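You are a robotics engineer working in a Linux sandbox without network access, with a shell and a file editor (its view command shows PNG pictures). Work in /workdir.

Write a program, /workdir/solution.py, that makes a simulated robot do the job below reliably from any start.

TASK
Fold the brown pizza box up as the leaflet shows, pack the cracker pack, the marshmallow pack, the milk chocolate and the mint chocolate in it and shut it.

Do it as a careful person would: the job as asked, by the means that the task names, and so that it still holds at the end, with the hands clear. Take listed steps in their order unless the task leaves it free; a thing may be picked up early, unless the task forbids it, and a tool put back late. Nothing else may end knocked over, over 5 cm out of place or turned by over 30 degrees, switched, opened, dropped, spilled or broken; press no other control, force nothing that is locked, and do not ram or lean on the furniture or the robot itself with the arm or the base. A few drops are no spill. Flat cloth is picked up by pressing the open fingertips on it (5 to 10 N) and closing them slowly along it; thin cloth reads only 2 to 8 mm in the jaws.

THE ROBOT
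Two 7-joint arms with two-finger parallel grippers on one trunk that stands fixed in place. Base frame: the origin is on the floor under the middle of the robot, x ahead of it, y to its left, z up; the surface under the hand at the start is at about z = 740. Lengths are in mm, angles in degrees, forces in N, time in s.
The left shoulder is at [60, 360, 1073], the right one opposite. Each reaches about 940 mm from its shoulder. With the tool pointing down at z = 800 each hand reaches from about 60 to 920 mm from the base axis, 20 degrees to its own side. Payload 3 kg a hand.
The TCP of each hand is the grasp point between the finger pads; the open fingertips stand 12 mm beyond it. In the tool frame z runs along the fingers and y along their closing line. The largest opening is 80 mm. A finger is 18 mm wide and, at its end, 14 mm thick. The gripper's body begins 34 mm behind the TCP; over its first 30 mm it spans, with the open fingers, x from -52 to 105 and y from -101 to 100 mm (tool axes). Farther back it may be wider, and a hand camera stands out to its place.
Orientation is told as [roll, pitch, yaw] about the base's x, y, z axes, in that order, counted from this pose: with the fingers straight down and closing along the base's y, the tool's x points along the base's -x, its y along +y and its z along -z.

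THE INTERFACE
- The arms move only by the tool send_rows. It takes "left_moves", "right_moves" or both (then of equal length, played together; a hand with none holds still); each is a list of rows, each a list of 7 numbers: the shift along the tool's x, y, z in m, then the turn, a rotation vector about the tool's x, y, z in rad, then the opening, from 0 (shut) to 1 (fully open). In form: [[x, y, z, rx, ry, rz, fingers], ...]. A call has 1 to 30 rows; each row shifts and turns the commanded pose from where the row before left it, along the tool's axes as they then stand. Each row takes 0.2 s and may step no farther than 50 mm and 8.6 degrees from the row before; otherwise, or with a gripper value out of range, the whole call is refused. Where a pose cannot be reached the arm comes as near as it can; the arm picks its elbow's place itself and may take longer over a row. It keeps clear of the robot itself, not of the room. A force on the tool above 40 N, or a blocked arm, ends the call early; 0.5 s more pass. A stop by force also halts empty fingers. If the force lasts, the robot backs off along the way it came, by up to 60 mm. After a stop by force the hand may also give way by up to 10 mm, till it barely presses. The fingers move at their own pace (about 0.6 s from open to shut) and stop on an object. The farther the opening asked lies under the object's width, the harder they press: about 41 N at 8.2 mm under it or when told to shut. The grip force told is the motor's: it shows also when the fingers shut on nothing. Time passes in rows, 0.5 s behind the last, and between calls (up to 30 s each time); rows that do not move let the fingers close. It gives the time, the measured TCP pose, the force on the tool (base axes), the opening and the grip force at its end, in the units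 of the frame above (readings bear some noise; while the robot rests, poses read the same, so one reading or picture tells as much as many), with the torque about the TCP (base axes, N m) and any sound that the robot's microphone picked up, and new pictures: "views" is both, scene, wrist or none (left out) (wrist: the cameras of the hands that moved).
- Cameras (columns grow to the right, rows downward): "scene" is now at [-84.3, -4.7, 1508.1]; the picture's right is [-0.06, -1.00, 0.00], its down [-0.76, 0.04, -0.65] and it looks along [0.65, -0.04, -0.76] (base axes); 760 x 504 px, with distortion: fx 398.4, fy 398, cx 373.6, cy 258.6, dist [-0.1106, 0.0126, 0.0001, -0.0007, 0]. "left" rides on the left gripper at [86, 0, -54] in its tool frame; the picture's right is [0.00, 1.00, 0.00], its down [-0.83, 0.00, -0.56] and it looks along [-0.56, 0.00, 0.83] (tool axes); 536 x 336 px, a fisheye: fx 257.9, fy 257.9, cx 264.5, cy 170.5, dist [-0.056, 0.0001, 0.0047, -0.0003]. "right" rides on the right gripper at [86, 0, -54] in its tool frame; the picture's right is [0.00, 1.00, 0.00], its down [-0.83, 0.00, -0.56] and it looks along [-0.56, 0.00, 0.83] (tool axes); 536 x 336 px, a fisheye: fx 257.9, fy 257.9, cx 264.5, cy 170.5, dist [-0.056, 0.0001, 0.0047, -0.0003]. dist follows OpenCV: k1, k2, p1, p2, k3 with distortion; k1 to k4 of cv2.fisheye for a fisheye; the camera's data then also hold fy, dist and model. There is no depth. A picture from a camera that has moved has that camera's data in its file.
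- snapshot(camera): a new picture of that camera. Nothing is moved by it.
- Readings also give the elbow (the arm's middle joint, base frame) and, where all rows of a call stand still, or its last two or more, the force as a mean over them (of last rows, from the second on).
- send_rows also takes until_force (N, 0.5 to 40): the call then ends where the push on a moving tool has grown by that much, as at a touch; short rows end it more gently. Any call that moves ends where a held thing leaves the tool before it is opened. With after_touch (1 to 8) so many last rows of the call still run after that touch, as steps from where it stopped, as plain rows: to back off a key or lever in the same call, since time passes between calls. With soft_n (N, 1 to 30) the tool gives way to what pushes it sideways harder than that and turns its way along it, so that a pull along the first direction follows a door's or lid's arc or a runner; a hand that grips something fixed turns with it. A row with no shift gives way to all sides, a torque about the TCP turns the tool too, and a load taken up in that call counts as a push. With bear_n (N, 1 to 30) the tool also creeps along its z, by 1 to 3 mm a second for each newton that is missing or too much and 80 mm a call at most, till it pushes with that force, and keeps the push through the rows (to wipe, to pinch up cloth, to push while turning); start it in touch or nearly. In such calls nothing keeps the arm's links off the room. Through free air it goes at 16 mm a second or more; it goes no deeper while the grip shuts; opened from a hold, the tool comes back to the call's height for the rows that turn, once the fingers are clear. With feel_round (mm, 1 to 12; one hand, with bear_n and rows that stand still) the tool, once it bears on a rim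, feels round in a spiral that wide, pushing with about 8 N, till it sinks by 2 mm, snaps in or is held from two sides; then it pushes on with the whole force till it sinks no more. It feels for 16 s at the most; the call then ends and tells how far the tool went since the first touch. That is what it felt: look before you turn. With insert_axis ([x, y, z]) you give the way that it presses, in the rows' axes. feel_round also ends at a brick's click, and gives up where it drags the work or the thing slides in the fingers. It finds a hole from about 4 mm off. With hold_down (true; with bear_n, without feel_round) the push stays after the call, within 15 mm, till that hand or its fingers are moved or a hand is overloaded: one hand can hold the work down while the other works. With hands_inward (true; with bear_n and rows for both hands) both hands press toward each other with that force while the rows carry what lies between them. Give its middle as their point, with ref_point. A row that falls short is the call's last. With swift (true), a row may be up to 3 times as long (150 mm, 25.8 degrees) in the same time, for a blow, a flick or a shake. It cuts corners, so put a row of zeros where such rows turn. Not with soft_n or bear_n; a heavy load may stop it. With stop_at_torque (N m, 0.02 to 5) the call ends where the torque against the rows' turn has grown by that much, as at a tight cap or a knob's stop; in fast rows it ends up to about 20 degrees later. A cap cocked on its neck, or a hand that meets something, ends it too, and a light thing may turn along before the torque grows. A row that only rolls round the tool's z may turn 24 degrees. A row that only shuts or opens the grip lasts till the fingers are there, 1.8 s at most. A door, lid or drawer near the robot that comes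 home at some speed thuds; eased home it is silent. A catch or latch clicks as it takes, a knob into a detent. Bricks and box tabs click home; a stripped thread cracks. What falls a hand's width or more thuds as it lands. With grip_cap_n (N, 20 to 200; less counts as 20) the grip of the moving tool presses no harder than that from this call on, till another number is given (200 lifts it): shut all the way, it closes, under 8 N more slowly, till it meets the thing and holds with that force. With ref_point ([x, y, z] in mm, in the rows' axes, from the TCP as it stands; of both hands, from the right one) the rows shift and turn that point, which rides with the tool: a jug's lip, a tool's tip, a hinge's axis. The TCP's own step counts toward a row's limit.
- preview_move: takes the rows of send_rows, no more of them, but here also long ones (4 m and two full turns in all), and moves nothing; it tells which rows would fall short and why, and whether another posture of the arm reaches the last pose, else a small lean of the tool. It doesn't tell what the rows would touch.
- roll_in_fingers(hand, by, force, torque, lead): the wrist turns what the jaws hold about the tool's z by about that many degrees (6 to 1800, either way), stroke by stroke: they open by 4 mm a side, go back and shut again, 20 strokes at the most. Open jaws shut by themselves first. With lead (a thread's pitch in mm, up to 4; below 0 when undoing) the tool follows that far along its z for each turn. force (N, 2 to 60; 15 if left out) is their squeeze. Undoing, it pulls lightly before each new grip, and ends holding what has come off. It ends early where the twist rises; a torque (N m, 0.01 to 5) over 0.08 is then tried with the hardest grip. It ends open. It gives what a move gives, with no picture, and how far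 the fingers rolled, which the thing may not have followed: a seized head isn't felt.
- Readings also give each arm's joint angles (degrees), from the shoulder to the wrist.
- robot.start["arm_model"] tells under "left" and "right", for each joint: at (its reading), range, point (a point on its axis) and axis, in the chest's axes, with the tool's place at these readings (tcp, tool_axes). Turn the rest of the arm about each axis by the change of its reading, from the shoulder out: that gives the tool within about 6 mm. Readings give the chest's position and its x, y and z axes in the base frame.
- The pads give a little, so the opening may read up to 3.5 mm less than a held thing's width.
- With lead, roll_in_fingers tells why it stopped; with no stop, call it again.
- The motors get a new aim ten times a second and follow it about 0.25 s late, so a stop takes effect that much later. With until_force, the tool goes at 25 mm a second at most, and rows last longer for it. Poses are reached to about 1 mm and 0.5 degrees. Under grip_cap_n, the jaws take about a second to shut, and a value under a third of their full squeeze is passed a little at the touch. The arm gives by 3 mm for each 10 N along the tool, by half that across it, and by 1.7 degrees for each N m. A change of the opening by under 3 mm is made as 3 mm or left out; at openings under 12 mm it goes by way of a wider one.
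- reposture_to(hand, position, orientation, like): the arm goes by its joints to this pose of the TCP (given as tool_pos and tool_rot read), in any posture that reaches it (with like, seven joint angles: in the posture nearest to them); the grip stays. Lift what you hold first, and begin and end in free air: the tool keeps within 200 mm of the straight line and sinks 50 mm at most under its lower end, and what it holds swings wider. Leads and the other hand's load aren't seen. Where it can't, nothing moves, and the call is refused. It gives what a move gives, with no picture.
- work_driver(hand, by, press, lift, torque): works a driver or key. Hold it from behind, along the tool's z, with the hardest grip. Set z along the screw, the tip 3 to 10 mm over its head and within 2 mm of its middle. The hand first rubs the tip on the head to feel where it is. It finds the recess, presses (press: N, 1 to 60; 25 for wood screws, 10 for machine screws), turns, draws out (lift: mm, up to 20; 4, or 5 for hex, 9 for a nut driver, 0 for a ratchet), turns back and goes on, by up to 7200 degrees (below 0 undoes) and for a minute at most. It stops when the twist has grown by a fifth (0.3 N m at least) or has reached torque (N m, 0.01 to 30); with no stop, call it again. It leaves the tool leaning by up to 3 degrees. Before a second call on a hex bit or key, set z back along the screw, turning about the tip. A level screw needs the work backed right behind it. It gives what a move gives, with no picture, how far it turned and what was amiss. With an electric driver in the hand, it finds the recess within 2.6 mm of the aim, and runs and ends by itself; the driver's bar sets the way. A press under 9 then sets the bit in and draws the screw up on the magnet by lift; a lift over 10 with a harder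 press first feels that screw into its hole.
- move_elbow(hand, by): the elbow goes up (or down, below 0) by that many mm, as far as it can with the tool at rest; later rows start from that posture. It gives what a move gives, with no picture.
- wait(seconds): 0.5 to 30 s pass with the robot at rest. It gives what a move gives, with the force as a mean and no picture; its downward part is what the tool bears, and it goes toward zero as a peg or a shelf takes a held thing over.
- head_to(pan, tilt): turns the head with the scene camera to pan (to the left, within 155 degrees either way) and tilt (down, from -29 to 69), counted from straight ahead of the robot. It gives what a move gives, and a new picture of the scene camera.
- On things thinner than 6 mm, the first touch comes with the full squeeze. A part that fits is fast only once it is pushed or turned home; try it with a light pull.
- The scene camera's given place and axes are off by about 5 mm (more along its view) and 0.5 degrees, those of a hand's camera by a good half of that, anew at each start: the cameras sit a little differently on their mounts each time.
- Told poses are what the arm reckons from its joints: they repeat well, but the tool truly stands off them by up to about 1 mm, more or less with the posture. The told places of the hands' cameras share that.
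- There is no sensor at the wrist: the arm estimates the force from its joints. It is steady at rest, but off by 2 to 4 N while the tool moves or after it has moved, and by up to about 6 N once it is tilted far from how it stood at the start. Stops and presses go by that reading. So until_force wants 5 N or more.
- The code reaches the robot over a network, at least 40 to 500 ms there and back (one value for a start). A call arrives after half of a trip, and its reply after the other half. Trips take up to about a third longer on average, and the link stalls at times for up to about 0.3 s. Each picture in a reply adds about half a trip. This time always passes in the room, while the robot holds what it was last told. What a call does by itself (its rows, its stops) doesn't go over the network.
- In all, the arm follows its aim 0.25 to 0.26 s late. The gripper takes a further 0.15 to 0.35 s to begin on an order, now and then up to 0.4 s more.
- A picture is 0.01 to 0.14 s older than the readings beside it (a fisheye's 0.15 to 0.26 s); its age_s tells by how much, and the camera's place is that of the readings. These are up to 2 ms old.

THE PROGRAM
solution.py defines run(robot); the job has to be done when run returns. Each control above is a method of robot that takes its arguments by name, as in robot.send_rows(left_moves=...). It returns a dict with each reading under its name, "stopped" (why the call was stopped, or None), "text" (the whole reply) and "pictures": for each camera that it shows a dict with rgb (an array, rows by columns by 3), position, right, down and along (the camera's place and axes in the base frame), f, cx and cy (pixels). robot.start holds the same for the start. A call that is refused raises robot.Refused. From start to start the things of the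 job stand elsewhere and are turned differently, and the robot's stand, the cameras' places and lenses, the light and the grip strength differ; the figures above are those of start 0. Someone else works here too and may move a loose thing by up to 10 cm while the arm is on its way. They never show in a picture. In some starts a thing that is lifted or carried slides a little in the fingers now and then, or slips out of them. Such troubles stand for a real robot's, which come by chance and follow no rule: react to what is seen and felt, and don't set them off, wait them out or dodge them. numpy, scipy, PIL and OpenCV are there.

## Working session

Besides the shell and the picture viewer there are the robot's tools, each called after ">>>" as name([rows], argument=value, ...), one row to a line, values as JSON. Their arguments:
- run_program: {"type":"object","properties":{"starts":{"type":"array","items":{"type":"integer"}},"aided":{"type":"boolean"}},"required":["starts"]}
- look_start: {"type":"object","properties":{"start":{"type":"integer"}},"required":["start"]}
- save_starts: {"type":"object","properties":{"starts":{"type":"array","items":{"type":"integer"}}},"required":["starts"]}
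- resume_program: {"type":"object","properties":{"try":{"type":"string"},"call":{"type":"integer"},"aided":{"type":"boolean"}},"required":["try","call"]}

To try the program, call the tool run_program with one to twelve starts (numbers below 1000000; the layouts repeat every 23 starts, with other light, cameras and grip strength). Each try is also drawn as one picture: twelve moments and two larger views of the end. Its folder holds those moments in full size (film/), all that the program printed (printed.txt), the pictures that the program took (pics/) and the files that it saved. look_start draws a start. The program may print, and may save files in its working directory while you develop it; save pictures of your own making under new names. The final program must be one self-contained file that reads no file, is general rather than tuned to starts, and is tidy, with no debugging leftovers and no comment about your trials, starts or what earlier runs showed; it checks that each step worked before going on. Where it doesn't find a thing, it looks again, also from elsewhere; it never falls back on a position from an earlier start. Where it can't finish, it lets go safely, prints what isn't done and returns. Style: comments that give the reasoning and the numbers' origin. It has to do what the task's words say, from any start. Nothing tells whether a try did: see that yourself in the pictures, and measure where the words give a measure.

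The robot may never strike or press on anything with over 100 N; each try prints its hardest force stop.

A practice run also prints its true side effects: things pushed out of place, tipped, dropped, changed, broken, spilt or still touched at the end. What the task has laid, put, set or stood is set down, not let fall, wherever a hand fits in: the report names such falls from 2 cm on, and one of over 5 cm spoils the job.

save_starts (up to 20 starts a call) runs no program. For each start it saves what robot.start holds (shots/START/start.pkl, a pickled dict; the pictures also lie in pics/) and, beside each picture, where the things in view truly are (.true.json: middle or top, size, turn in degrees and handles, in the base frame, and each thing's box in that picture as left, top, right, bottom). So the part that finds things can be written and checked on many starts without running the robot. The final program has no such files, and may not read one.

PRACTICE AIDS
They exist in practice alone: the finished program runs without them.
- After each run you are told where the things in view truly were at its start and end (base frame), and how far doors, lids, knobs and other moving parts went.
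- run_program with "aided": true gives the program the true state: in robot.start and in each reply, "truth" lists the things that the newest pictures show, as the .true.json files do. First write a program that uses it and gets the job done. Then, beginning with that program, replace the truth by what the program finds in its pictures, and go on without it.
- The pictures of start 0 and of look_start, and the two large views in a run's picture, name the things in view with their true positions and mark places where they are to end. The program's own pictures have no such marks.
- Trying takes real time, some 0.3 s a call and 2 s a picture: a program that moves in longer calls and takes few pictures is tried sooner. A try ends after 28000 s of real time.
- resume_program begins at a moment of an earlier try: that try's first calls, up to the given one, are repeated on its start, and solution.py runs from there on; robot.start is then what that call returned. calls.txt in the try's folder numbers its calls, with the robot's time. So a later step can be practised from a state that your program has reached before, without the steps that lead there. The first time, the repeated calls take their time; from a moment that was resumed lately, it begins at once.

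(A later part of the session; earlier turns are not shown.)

```bash
cd /workdir && ls dev runs | head -80 && wc -l dev/p*.py
```

```text
dev:
cal043.pkl
dr.py
dry.py
dryjob.py
e1.py
e10.py
e11.py
e12.py
e13.py
e14.py
e15.py
e16.py
e17.py
e18.py
e19.py
e2.py
e20.py
e21.py
e22.py
e23.py
e24.py
e3.py
e4.py
e5.py
e6.py
e7.py
e8.py
e9.py
hook.py
k1.py
k2.py
k3.py
kin.py
lib0.py
lib1.py
lib2.py
mk.sh
mont.py
p0.py
p1.py
p1b.py
p2.py
p3.py
p4.py
tables.pkl
top.py
viz.py
vt.py
x1.py
x2.py

runs:
003_start0
004_start17
005_start17
006_start17
007_start17
008_start17
009_start17
010_start17
011_start17
012_start17
013_start17
014_start17
015_start17
016_start17
017_start17
018_start17
019_start17
020_start17
021_start17
022_start12
023_start17
024_start17
025_start17
026_start17
027_start17
028_start17
   72 dev/p0.py
  271 dev/p1.py
  100 dev/p1b.py
  149 dev/p2.py
  207 dev/p3.py
  675 dev/p4.py
 1474 total
```

```bash
cd /workdir && cat dev/p4.py
```

```text
# ---------------------------------------------------------------------------------------------------
# The job
# ---------------------------------------------------------------------------------------------------
# Where each pack goes, in this order: x, y, the direction of its length and the height of its underside.  The floor
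# has no room for all four and the fingers, so the chocolates lie on the big packs, 43 mm high under a lid at 46.
PLACES = {'cracker pack': (0, 45, 0, 3), 'marshmallow pack': (0, -26, 90, 3),
          'milk chocolate': (0, 45, 0, 25), 'mint chocolate': (0, -26, 90, 27)}

ASIDE = {hand: Pose(vec(470, -400 * k, TABLE_Z + 300), DOWN, 80) for hand, k in SIDE.items()}


class Job:
    def __init__(self, robot):
        self.robot, self.arms = robot, Arms(robot)
        self.mounts = {camera: np.zeros(6) for camera in ('scene', *HANDS)}
        self.card = {}              # the card's colour in each camera
        self.box = self.table = self.places = None
        self.folds = {}             # the angle of each crease that is not flat
        self.packs = {}             # the frames of the packs that lie on the table
        self.views = []

    # ---- Moving ----

    def go(self, hand, *poses, **options):
        """One hand through poses in the box frame."""
        self.arms.move({hand: [self.box.pose(pose) for pose in poses]}, **options)

    def go_together(self, hands, at, *points, **options):
        """The hands through the poses at(hand, *point) in the box frame."""
        self.arms.move({hand: [self.box.pose(at(hand, *point)) for point in points] for hand in hands}, **options)

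    def rise(self, hands, height):
        lifts = {hand: TABLE_Z + height - self.arms.aim[hand].p[2] for hand in hands}
        self.arms.move({hand: [raised(self.arms.aim[hand], up)] for hand, up in lifts.items() if up > 1})

    def fly(self, hand, pose, elbow_out=True):
        """To a high pose in the base frame, well above all that lies on the table."""
        self.rise([hand], 160)
        if not self.arms.reposture(hand, pose, elbow_out):
            # A long turn of the wrist may be refused; by way of the hand's place at the side it is two short ones.
            self.rise([hand], 260)
            self.arms.reposture(hand, ASIDE[hand], False)
            if not self.arms.reposture(hand, pose, elbow_out):
                self.arms.move({hand: [pose]})

    def stand_aside(self, *hands):
        """Out of the other hand's way and of the scene camera's view."""
        for hand in hands:
            if np.linalg.norm(self.arms.aim[hand].p - ASIDE[hand].p) > 5:
                self.fly(hand, ASIDE[hand], elbow_out=False)

    def let_go(self):
        """Opens both hands wide, since folded card springs after them, and draws them out along their fingers."""
        self.arms.carrying = False
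        opened = {hand: self.arms.aim[hand]._replace(opening=80) for hand in HANDS}
        self.arms.move({hand: [pose] for hand, pose in opened.items()}, rows=3, grip_cap_n=200)
        self.arms.move({hand: [drawn_back(pose, 50 * (pose.p[2] < TABLE_Z + 200))] for hand, pose in opened.items()}, 10)

    def feel_table(self, poses):
        """The table's true height under poses whose fingertips just touch it by reckoning.  The arms' reckoning
        is off by up to 1 mm, too much for card of 3 mm.  A finger beyond the table's edge feels nothing."""
        self.go_together(poses, lambda hand, up: raised(poses[hand], up), (4,), step=20)
        self.go_together(poses, lambda hand, up: raised(poses[hand], up), (-1.3,), step=0.6)
        felt = {hand: self.arms.measured(hand).p[2] - self.box.pose(pose).p[2] for hand, pose in poses.items()}
        if max(felt.values()) > 2.2:
            raise Trouble('a finger came down on the card')
        return {hand: height if height > -0.9 else 0 for hand, height in felt.items()}

    # ---- Seeing ----

    def view(self, camera):
        return View(camera, self.robot.snapshot(camera=camera)['pictures'][camera], self.mounts[camera])

    def find_blank(self):
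        """Finds the flat blank with the scene camera, turning the head if need be."""
        self.stand_aside(*HANDS)
        for pan, tilt in ((-5, 50), (-25, 55), (15, 45)):
            self.robot.head_to(pan=pan, tilt=tilt)
            scene = self.view('scene')
            frame = search_box([scene], Frame(550, -50, TABLE_Z, -90), {}, 300, range(-120, 121, 3))
            frame, _, counts = fit_box([scene], frame, {}, reach=12)
            if share_met(counts) > 0.4:
                return scene, frame
        raise Trouble('the blank is nowhere to be seen')

    def calibrate(self, frame):
        """The cameras sit up to 11 mm off their told places.  Two views from each hand, turned 120 degrees against
        each other, tell these errors apart from the blank's place."""
        x, y, _ = frame.out((0, 40, 0))
        views = []
        for ahead, yaw in ((-80, 30), (60, 150)):
            poses = {hand: Pose(vec(min(x, 560) + ahead, y - 170 * k, TABLE_Z + 190), turn(Z, k * yaw) @ DOWN, 80)
                     for hand, k in SIDE.items()}
            if views:
                self.arms.move({hand: [pose] for hand, pose in poses.items()})
            else:
                for hand, pose in poses.items():
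                    self.fly(hand, pose)
            self.arms.wait(0.5)
            views += [self.view(hand) for hand in HANDS]
        frame = search_box(views, frame, {}, 120, range(-30, 31, 2))
        mounts = {hand: np.zeros(6) for hand in HANDS}
        for reach in (12, 7):
            frame, _, counts = fit_box(views, frame, {}, mounts=mounts, reach=reach)
        self.mounts.update(mounts)
        return views, frame, share_met(counts)

    def survey(self):
        """Calibrates the cameras on the blank and finds the table's corner and the packs."""
        for _ in range(3):
            self.mounts = {camera: np.zeros(6) for camera in self.mounts}
            scene, rough = self.find_blank()
            views, self.box, share = self.calibrate(rough)
            if share < 0.5 or apart(rough, self.box) > 40:      # hidden, or moved between the pictures
                continue
            self.mounts['scene'][:3] = (self.box.origin - rough.origin) @ scene.told_axes
            scene.remount(self.mounts['scene'])
            self.box, _, _ = fit_box(views + [scene], self.box, {}, mounts=self.mounts)
            self.card = {view.name: card_colour(view, self.box) for view in views + [scene]}
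            self.table = next(filter(None, (find_table(view, self.box) for view in [scene] + views)), None)
            if self.table:
                self.places = plan_places(self.table)
                self.find_packs(PACKS, scene)
                return
        raise Trouble('the blank or the table was not made out')

    def find_packs(self, names, scene=None):
        """Seeks the packs all over the table: with the scene camera, then from above with the left hand's."""
        missing = list(names)
        for spot in (None, (520, 150), (700, 250), (680, -30)):
            if spot:
                self.fly('left', Pose(vec(*spot, TABLE_Z + 240), turn(Z, -30) @ DOWN, 80), elbow_out=False)
                view = self.view('left')
            elif scene:
                view = scene
            else:
                self.stand_aside(*HANDS)
                view = self.view('scene')
            for name in list(missing):
                found = find_pack(view, self.card[view.name], name, Frame(680, 50, TABLE_Z, 0), 420, 2)
                if found:
                    self.packs[name] = found
                    missing.remove(name)
            if not missing:
                return
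            self.stand_aside('right')
        raise Trouble('not found: ' + ', '.join(missing))

    def see_packs(self, hand):
        """Brings up to date the packs that lie near the hand's camera.  Gives the names of those that it sees."""
        view, seen = self.view(hand), []
        for name, last in self.packs.items():
            found = find_pack(view, self.card[hand], name, last, 170)
            if found and np.linalg.norm((found.origin - view.eye)[:2]) < 220:
                self.packs[name] = Frame(*found.origin, last.yaw + wrap(found.yaw - last.yaw, 180))
                seen.append(name)
        return seen

    def look(self):
        """Takes both hands to their lookouts and finds the box anew."""
        self.rise(HANDS, 120)
        goals = {hand: self.box.pose(lookout(hand)) for hand in HANDS}
        # A hand that is out of reach of its lookout looks from as near to it as it gets.
        for hand, goal in goals.items():
            while reach_of(hand, goals[hand])[0] > STRETCH - 20:
                goals[hand] = goal._replace(p=goals[hand].p + 10 * unit((SHOULDER[hand] - goal.p) * (1, 1, 0)))
        self.arms.move({hand: [self.arms.aim[hand]._replace(p=goal.p)] for hand, goal in goals.items()})
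        for hand, goal in goals.items():
            self.fly(hand, goal)
        self.views = [self.view(hand) for hand in HANDS]
        self.locate()

    def locate(self):
        frame, _, counts = fit_box(self.views, self.box, self.folds)
        if share_met(counts) < 0.4:
            frame = search_box(self.views, self.box, self.folds, 120, range(-45, 46, 2))
            frame, _, counts = fit_box(self.views, frame, self.folds)
        self.share = share_met(counts)
        if share_met(counts) < 0.25:
            raise Trouble('the box is not to be seen')
        self.box = frame

    # ---- Taking packs ----

    def blocks_beside(self, name):
        return [(frame, PACKS[other]) for other, frame in self.packs.items() if other != name]

    def blocks_now(self, name):
        return self.blocks_beside(name) + (standing_box(self.box) if self.folds else [])

    def blocks_later(self, name):
        """What will be in the hand's way when the packs go in."""
        return self.blocks_now(name) if self.folds else self.blocks_beside(name) + standing_box(self.places[2])

    def grasp_for(self, name):
        return best_grasp(name, self.packs[name], self.blocks_now(name))

    def lies_handy(self, name):
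        grasp = best_grasp(name, self.packs[name], self.blocks_later(name))[1]
        return grasp and grasp.plain

    def spot_for(self, name, grasp, keep_off):
        return free_spot(name, self.packs[name], grasp, self.table, keep_off, self.blocks_now(name), self.blocks_later(name))

    def pick(self, name):
        """Looks at the pack from above its grasp, takes it and checks the jaws.  Gives the grasp."""
        for _ in range(6):
            grasp, before = self.grasp_for(name)[1], self.packs[name]
            if not grasp:
                raise Trouble('no way to take the ' + name)
            hand, above = grasp.hand, raised(before.pose(grasp.pose), 85)
            self.stand_aside(*set(HANDS) - {hand})
            self.fly(hand, raised(above, 70), elbow_out=False)
            self.arms.move({hand: [above]}, 20)
            if name not in self.see_packs(hand):
                self.find_packs([name])
                continue
            pose = self.packs[name].pose(grasp.pose)
            if apart(before, self.packs[name], 40) > 6 and self.grasp_for(name)[1] != grasp:
                continue
            self.arms.move({hand: [raised(pose, 32)]}, 15)
            if self.arms.lower(hand, pose, 12):
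                self.arms.move({hand: [pose._replace(opening=0)]}, grip_cap_n=20)
                # The pads give by up to 3.5 mm; a grasp that is askew may stay wider.
                if -5 < self.arms.opening(hand) - grasp.width < pose.opening - grasp.width - 12 + 9 * (grasp.width > 60):
                    self.arms.carrying = True
                    return grasp
                self.arms.move({hand: [pose]}, rows=2)
        raise Trouble('could not take the ' + name)

    def release(self, hand, width):
        self.arms.carrying = False
        opened = self.arms.aim[hand]._replace(opening=min(80, max(width, self.arms.opening(hand)) + 7))
        self.arms.move({hand: [opened]}, rows=3)
        self.arms.move({hand: [raised(opened, 45)]}, 12)
        self.arms.move({hand: [raised(opened, 85)._replace(opening=80)]}, grip_cap_n=200)

    def shift(self, name, keep_off):
        """Lays a pack where it is out of the way and easy to take, lifting it no more than its way needs."""
        grasp = self.pick(name)
        start, goal, others = self.packs[name], self.spot_for(name, grasp, keep_off)[1], self.blocks_now(name)
        way, held = between_frames(start, goal, 25), grasp.pose._replace(opening=0)
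        low = np.concatenate([frame.out(np.vstack([footprint(name), hand_points(grasp.pose)])) for frame in way[1:-1] or way])
        up = next(up for up in (6, 31, 57) if up == 57 or clearance(low + up * Z, others).min() > 3)
        try:
            self.arms.move({grasp.hand: [raised(start.pose(held), up)]}, 8)
            self.arms.move({grasp.hand: [raised(frame.pose(held), up) for frame in way[1:]]})
            self.arms.move({grasp.hand: [raised(goal.pose(held), 0.3)]}, 6)
            self.packs[name] = goal
        except Slip:
            pass
        self.release(grasp.hand, grasp.width)
        if name not in self.see_packs(grasp.hand):
            self.find_packs([name])

    # ---- Setting out ----

    def work_room(self):
        """All that the blank and the fingers will sweep over from now on."""
        walls, flap, shut = self.places
        y = edge_grips(self.box)[1]
        blocks = [block(walls, 153, SIDE_Y - 16, SIDE_Y + 16, 50), block(walls, 141, WING_Y - 16, WING_Y + 16, 50)]
        for frame in between_frames(self.box, walls, 18):
            blocks += [block(frame, *part, 50) for part in (
                (127, -140, 140), (80, -187, FLAP_Y + RIM), (115, LID_Y, FLAP_Y), (153, y - 16, y + 16))]
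        return blocks + [block(frame, 85, -90, FLAP_Y + RIM + 25, 50)
                         for frame in between_frames(walls, flap, 25) + between_frames(flap, shut, 25)]

    def clear_packs(self):
        """Moves each pack that is in the way of the folding or cannot be taken plainly, the easiest first."""
        room = self.work_room()
        for _ in range(12):
            to_move = {}
            for name, frame in self.packs.items():
                if not self.lies_handy(name) or clearance(frame.out(footprint(name)), room).min() < 7:
                    cost, grasp = self.grasp_for(name)
                    to_move[name] = cost + (self.spot_for(name, grasp, room)[0] if grasp else 0)
            if not to_move:
                return
            name = min(to_move, key=to_move.get)
            if to_move[name] == math.inf:       # hemmed in: its nearest neighbour has to go first
                name = min(set(self.packs) - {name}, key=lambda other: apart(self.packs[other], self.packs[name], 0))
            self.shift(name, room)
        raise Trouble('no room was found for the packs')
< truncated lines 287-373 >
...e)) / 3.3)

        def behind(angle):
            """Up to the upright the finger's side pushes the rim's edge; beyond it, its corner pushes the face."""
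            if angle < 90:
                return (*on_rim(angle, width) - vec(0, 11.5), 0)
            return (*on_rim(angle, width - np.interp(angle, (90, 140), (11.5, 7.5))), min(0.4 * (angle - 90), 20) if pair else -3)

        go(*map(on_arc, [*np.arange(first + 2, 35, 2), *np.arange(36, 56, 2.5)]))
        go(*[(*on_rim(angle, width) + vec(2, -1.5), 0) for angle in range(52, 21, -6)])
        go((edge + 5.5, 16, 0), step=6)
        go((edge + 3.5, behind(22)[1], 0), step=6)
        go(*map(behind, (22, 26, 30)))
        # Pushed over together, the light blank would slide toward the weaker crease.  So one finger stands still as a
        # stop: first against a rim too low to yield, then at the foot of the finished one.
        for hand in outward:
            self.go(hand, *[at(hand, *behind(angle)) for angle in range(34, peak + 1, 4)])
            self.arms.wait(hold)                    # a crease takes more set while it is held
            self.go(hand, *[at(hand, *behind(angle)) for angle in np.arange(peak - 2, 88 if pair else 40, -8)])
            if pair:
                self.go(hand, at(hand, hinge + HALF, behind(90)[1], 0), at(hand, hinge + HALF, 8, 0), step=5)
        clear = hinge + (20 if pair else width)
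        go((clear, 8 if pair else 20, 0), step=3)
        go((clear, 90, 0))

    def fold_sides(self):
        # At 142 degrees the ears meet the flat front and back walls.
        self.raise_rims({'left': -X, 'right': X}, SIDE_Y * Y, FLOOR_X, WALL, 146, 10)
        self.folds.update({'left side': 83, 'right side': 83})
        self.look()

    def turn_ears(self, ends):
        """Pinches two ears across from each other and turns them in; each hand holds the box for the other.
        ends: -1 for a front ear, 1 for a back one."""
        def at(hand, angle, opening, z=31):
            way = vec(-SIDE[hand] * sin(angle), ends[hand] * cos(angle), 0)
            return hand_at(vec(SIDE[hand] * FLOOR_X, ends[hand] * 81, z) + 42 * way, -Z, -way, opening)

        def clear(hand, x, y):
            return hand_at((SIDE[hand] * x, ends[hand] * y, 90), -Z, SIDE[hand] * X, 34)

        self.go_together(HANDS, clear, (135, 75))
        self.go_together(HANDS, at, (0, 34, 80))
        self.go_together(HANDS, at, (0, 34), step=12)
        self.go_together(HANDS, at, (0, 0), rows=2)
        self.check_pinch(HANDS)
        for hand in HANDS:
            self.go(hand, at(hand, 0, 0), *[at(hand, angle, 0) for angle in np.linspace(0, 148, 20)[1:]])
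        self.arms.wait(3)
        self.go_together(HANDS, at, *[(angle, 0) for angle in range(140, 99, -8)])
        self.go_together(HANDS, at, (100, 26), rows=2)
        self.go_together(HANDS, at, (100, 26, 85))
        self.go_together(HANDS, clear, (125, 75))

    def check_pinch(self, hands, low=1.2, high=4.5):
        """One layer of card reads about 2.5 mm in the jaws."""
        if not all(low < self.arms.opening(hand) < high for hand in hands):
            raise Trouble('the jaws did not shut on the card')

    def fold_ears(self):
        for left in (-1, 1):
            self.turn_ears({'left': left, 'right': -left})
            self.folds.update({hand + (' front ear' if end < 0 else ' back ear'): 86
                               for hand, end in (('left', left), ('right', -left))})
        self.look()

    def hold_down(self):
        """The right hand presses on the lid with about 20 N, leaning out of the left hand's way."""
        def at(z):
            return hand_at((0, 215, z + FINGER_X * sin(35)), -Z * cos(35) - X * sin(35), X, 80)
        self.go('right', at(90), at(12))
        self.go('right', at(-4), step=4)

    def lift_front(self):
        """From beyond the table's edge, the left hand pushes on the free end of the front wall's strip and swings
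        it up about the crease at the floor."""
        def at(y, z, lean=0):
            return corner_at(vec(0, y, z), -Y, lean)

        def on_arc(angle, push):
            return at(-FLOOR_Y - 98 * cos(angle) + push, 99 * sin(angle) - 5, -np.clip(0.55 * (angle - 55), 0, 25))

        self.go('left', at(TIP_Y - 10, 90), at(TIP_Y - 10, 20))
        self.go('left', at(TIP_Y - 10, -8), step=8)
        self.go('left', at(TIP_Y + 4, -8), step=2)
        self.go('left', at(TIP_Y + 7, 18), step=3)
        self.go('left', *[on_arc(angle, 5 if angle < 62 else 7) for angle in range(18, 100, 3)])
        self.arms.wait(3)
        self.go('left', *[on_arc(angle, -2) for angle in range(95, 44, -6)], at(-170, 110))

    def crease_top(self):
        """Pinches the inner wall and bends the strip at the first of its two close creases.  Left to itself the
        second one takes all the bend, and the tabs then miss their slots.  A push along the wall keeps it straight."""
        def at(front, top, inner, push=0, opening=0, along=22):
            ways = [vec(0, -cos(angle), sin(angle)) for angle in np.cumsum((front, top, inner))]
            return hand_at(vec(0, -FLOOR_Y, HALF) + vec(WALL - push, 7, along) @ ways, -ways[2], -X, opening)

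        def through(*keys):
            self.go('left', *[at(*point) for a, b in zip(keys, keys[1:]) for point in np.linspace(a, b, 6)[1:]])

        self.go('left', at(55, 2, 1, 0, 60, 75))
        self.go('left', at(55, 2, 1, 0, 60), step=12)
        self.go('left', at(55, 2, 1), rows=2)
        self.check_pinch(['left'])
        through((55, 2, 1, 0), (82, 6, 4, 2), (82, 14, 8, 5), (80, 32, 8, 5), (62, 55, 8, 4), (40, 88, 4, 3))
        self.arms.wait(3)
        through((40, 88, 4, 3), (48, 54, 0, 0))
        self.go('left', at(48, 54, 0, 0, 30), rows=2)
        self.go('left', at(48, 42, 0, 0, 30, 65), step=15)

    def roll_in(self):
        """The open left hand rolls the inner wall over the ears with its inner finger, while its outer finger backs
        the front wall; then the jaws shut on both.  Leaning inward, the inner pad lifts the tabs over the floor."""
        def at(inner, outer, z, lean=0):
            return hand_at((0, (inner + outer) / 2, z), -Z * cos(lean) - Y * sin(lean), -X, inner - outer)

        self.go('left', at(-149, -189, 125), at(-149, -189, 80), at(-90, -130, 80))
        # Each point keeps the front wall under 90 degrees, where it would jam on the ears.
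        for point in ((-78, -118, 74), (-62, -104, 58), (-50, -96, 50), (-44, -90, 43), (-44, -89, 34), (-48, -88, 27), (-56, -88, 18),
                      (-57, -90, 18, 8), (-57, -90, 10, 8), (-66, -89, 10, 8), (-72, -89, 10, 8), (-77, -88, 10, 8),
                      (-82, -83, 10, 8), (-77, -88, 10, 4), (-75, -90, 10, 4), (-72, -93, 10)):
            self.go('left', at(*point), step=3, rows=4)
        self.go('left', at(-45, -120, 12), rows=2)
        self.go('left', at(-25, -105, 100))

    def press_tabs(self):
        """Presses the wall's top down with about 25 N; the tabs click into their slots."""
        def at(z):
            return hand_at((0, -80.5, z), -Z, -X)
        self.go('left', at(100), at(56))
        self.go('left', at(42), step=2)
        self.go('left', at(100))

    def fold_front(self):
        self.hold_down()
        self.lift_front()
        self.crease_top()
        self.roll_in()
        self.rise(['right'], 110)
        self.press_tabs()
        self.folds.update({'front': 90, 'top': 86, 'inner': 94, 'left side': 89, 'right side': 89,
                           'left front ear': 90, 'right front ear': 90})
        self.look()

    def fold_wings(self):
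        # They have to rest at 83 degrees or more to go inside the sides by themselves.
        self.raise_rims({'left': -X, 'right': X}, WING_Y * Y, LID_X, RIM, 160, 3)
        self.folds.update({'left wing': 88, 'right wing': 88})
        self.look()

    def clamp(self, x=0, z=10, lean=0):
        """The left hand takes the front wall, which is 9 mm thick.  Gives its pose."""
        pose = front_clamp(x, z, lean)
        self.go('left', drawn_back(pose, 90), drawn_back(pose, 60))
        self.go('left', pose, step=15)
        self.go('left', pose._replace(opening=0), rows=2)
        self.check_pinch(['left'], 7, 12)
        return pose

    def drag(self, pose, goal):
        self.arms.move({'left': [frame.pose(pose._replace(opening=0)) for frame in between_frames(self.box, goal, 10)[1:]]})
        self.box = goal

    def fold_flap(self):
        """The flap gets only half a crease: the lid has no catch but the flap's spring against the front wall."""
        self.go('right', corner_at(vec(60, 230, 200), X))
        pose = self.clamp()
        self.drag(pose, self.places[1])
        self.go('right', corner_at(vec(0, 300, 130), Y, -6, -1))
        self.raise_rims({'right': Y}, 0 * X, FLAP_Y, RIM, 94, 2)
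        self.folds['flap'] = 50
        self.go('right', corner_at(vec(100, 220, 180), Y, -6, -1))
        self.drag(pose, self.places[2])
        self.go('left', pose, rows=2)
        self.look()

    # ---- Packing ----

    def put_in(self, name):
        x, y, yaw, level = PLACES[name]
        for _ in range(6):
            if not self.lies_handy(name):
                self.shift(name, standing_box(self.box))
                continue
            grasp = self.pick(name)
            # A pack is the same either way round; the hand goes in with its camera to the left or the front.
            held = grasp.pose._replace(opening=0)
            goal = raised(self.box.moved(x, y, yaw).pose(held._replace(R=DOWN)), level)
            try:
                self.arms.move({'left': [raised(self.packs[name].pose(held), 57)]}, 12)
                self.arms.move({'left': [raised(goal, 57 - level)]}, 25)
                self.arms.move({'left': [raised(goal, 26)]}, 12)
                self.arms.lower('left', goal, 10)
            except Slip:
                self.release('left', grasp.width)
                continue
            self.release('left', grasp.width)
            del self.packs[name]
            return
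        raise Trouble('could not pack the ' + name)

    def pack(self):
        for name in PLACES:
            self.put_in(name)
        self.look()

    # ---- Shutting ----

    def raise_back(self):
        """Pinches the flap and pulls the lid up by it, so that the back wall's crease bends and not the lid's."""
        def pinch(back, flap, opening=0, along=18):
            slope = back + flap
            return hand_at(on_flap(back, 0, flap, along), -vec(0, cos(slope), sin(slope)), X, opening)

        def above(y, z, opening):
            return hand_at((0, y, z), -Z, X, opening)

        def through(*keys):
            self.go('right', *[pinch(*point) for a, b in zip(keys, keys[1:]) for point in np.linspace(a, b, 12)[1:]])

        self.go('right', above(FLAP_Y + 13, 80, 34))
        self.go('right', above(FLAP_Y + 13, 16, 34), step=15)
        self.go('right', above(FLAP_Y, 20, 34), step=4)
        self.go('right', above(FLAP_Y, 20, 0))
        self.check_pinch(['right'])
        through((0, 90), (35, 52), (92, 47))
        self.arms.wait(2)
        through((92, 47), (34, 52))
        self.go('right', pinch(34, 52, 80), rows=2)
        self.go('right', pinch(34, 52, 80, -5), step=8)

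    def lower_lid(self):
        """The right hand's rear finger pushes the lid over, while the left hand holds the light box by a corner."""
        def behind(back, lid, along):
            if back + lid >= 90:
                return rear_finger_at(on_lid(back, lid, along, -HALF))
            return rear_finger_at(on_lid(back, lid, LID + HALF, -HALF) - np.interp(back + lid, (45, 75), (5, 13.5)) * Z)

        def press(z, out=0):
            across = -X * cos(51) - Z * sin(51)
            return hand_at(vec(-73.5 - out, -87, z) - FINGER_X * across, X * sin(51) - Z * cos(51), across)

        def through(*keys):
            self.go('right', *[behind(*point) for a, b in zip(keys, keys[1:]) for point in np.linspace(a, b, 12)])

        self.go('left', press(70), press(58))
        self.go('left', press(45), step=3)
        through((33, 0, 147), (80, 8, 147), (90, 17, 146), (91, 47, 148))
        self.go('left', press(60), press(70, 50))
        self.go('right', *[behind(*point) for point in np.linspace((91, 47, 148), (90, 58, 145), 5)[1:]])

    def tuck_flap(self):
        """The right hand straddles the lid's end: its rear finger presses the lid down while its front finger bends
        the flap inside the front wall.  The left hand stands behind the back wall against that push."""
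        def straddle(gape, flap, along=28, more=0):
            front = on_flap(86, 94 - gape, flap, along, -HALF)
            rear = min((on_lid(86, 94 - gape, d, -HALF) for d in range(50, 150)),
                       key=lambda point: abs(np.linalg.norm(point - front) - 80))
            _, y, z = rear - front
            return rear_finger_at(rear + more * Y, math.degrees(math.atan2(z, y)))

        def on_top(gape, along=100):
            return rear_finger_at(on_lid(86, 94 - gape, along, -HALF))

        self.go('left', backstop(-170, 110, 110), backstop(-60, 110, 90), backstop(-25, 100, 32))
        self.go('left', backstop(-25, 87.5, 32), step=4)
        self.go('right', straddle(30, 44), step=6)
        keys = (30, 44, 28, 0), (21, 80, 28, 3), (18, 98, 28, 5), (13, 98, 28, 5), (9.5, 92, 22, 4)
        self.go('right', *[straddle(*point) for a, b in zip(keys, keys[1:]) for point in np.linspace(a, b, 8)[1:]])
        self.go('right', on_top(9.5), step=4)
        self.go('right', on_top(-2), step=2)
        self.arms.move({'right': [self.box.pose(on_top(30))], 'left': [self.box.pose(backstop(-25, 110, 40))]}, 6)
        self.arms.move({'right': [self.box.pose(on_top(60, 140))], 'left': [self.box.pose(backstop(-120, 120, 100))]})

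    def shut(self):
        pose = self.clamp(-35, 35, 45)
        self.raise_back()
        self.go('left', pose, rows=2)
        self.go('left', drawn_back(pose, 50))
        self.lower_lid()
        self.tuck_flap()
        self.folds.update({'back': 87, 'lid': 93, 'flap': 86})
        self.look()


def run(robot):
    job = Job(robot)
    steps = [('finding the things', job.survey), ('setting out the blank', job.set_out),
             ('folding the sides', job.fold_sides), ('folding the ears', job.fold_ears),
             ('folding the front wall', job.fold_front), ('folding the wings', job.fold_wings),
             ('folding the flap', job.fold_flap), ('packing', job.pack), ('shutting the lid', job.shut)]
    try:
        while steps:
            steps[0][1]()
            del steps[0]
        print('The box is folded, packed and shut.')
    except (Trouble, robot.Refused) as trouble:
        print(f'Stopped: {trouble}.  Not done: {", ".join(name for name, _ in steps)}.')
    try:
        job.let_go()
        job.stand_aside(*HANDS)
    except (Trouble, robot.Refused) as trouble:
        print(f'The hands could not be drawn back: {trouble}.')
```

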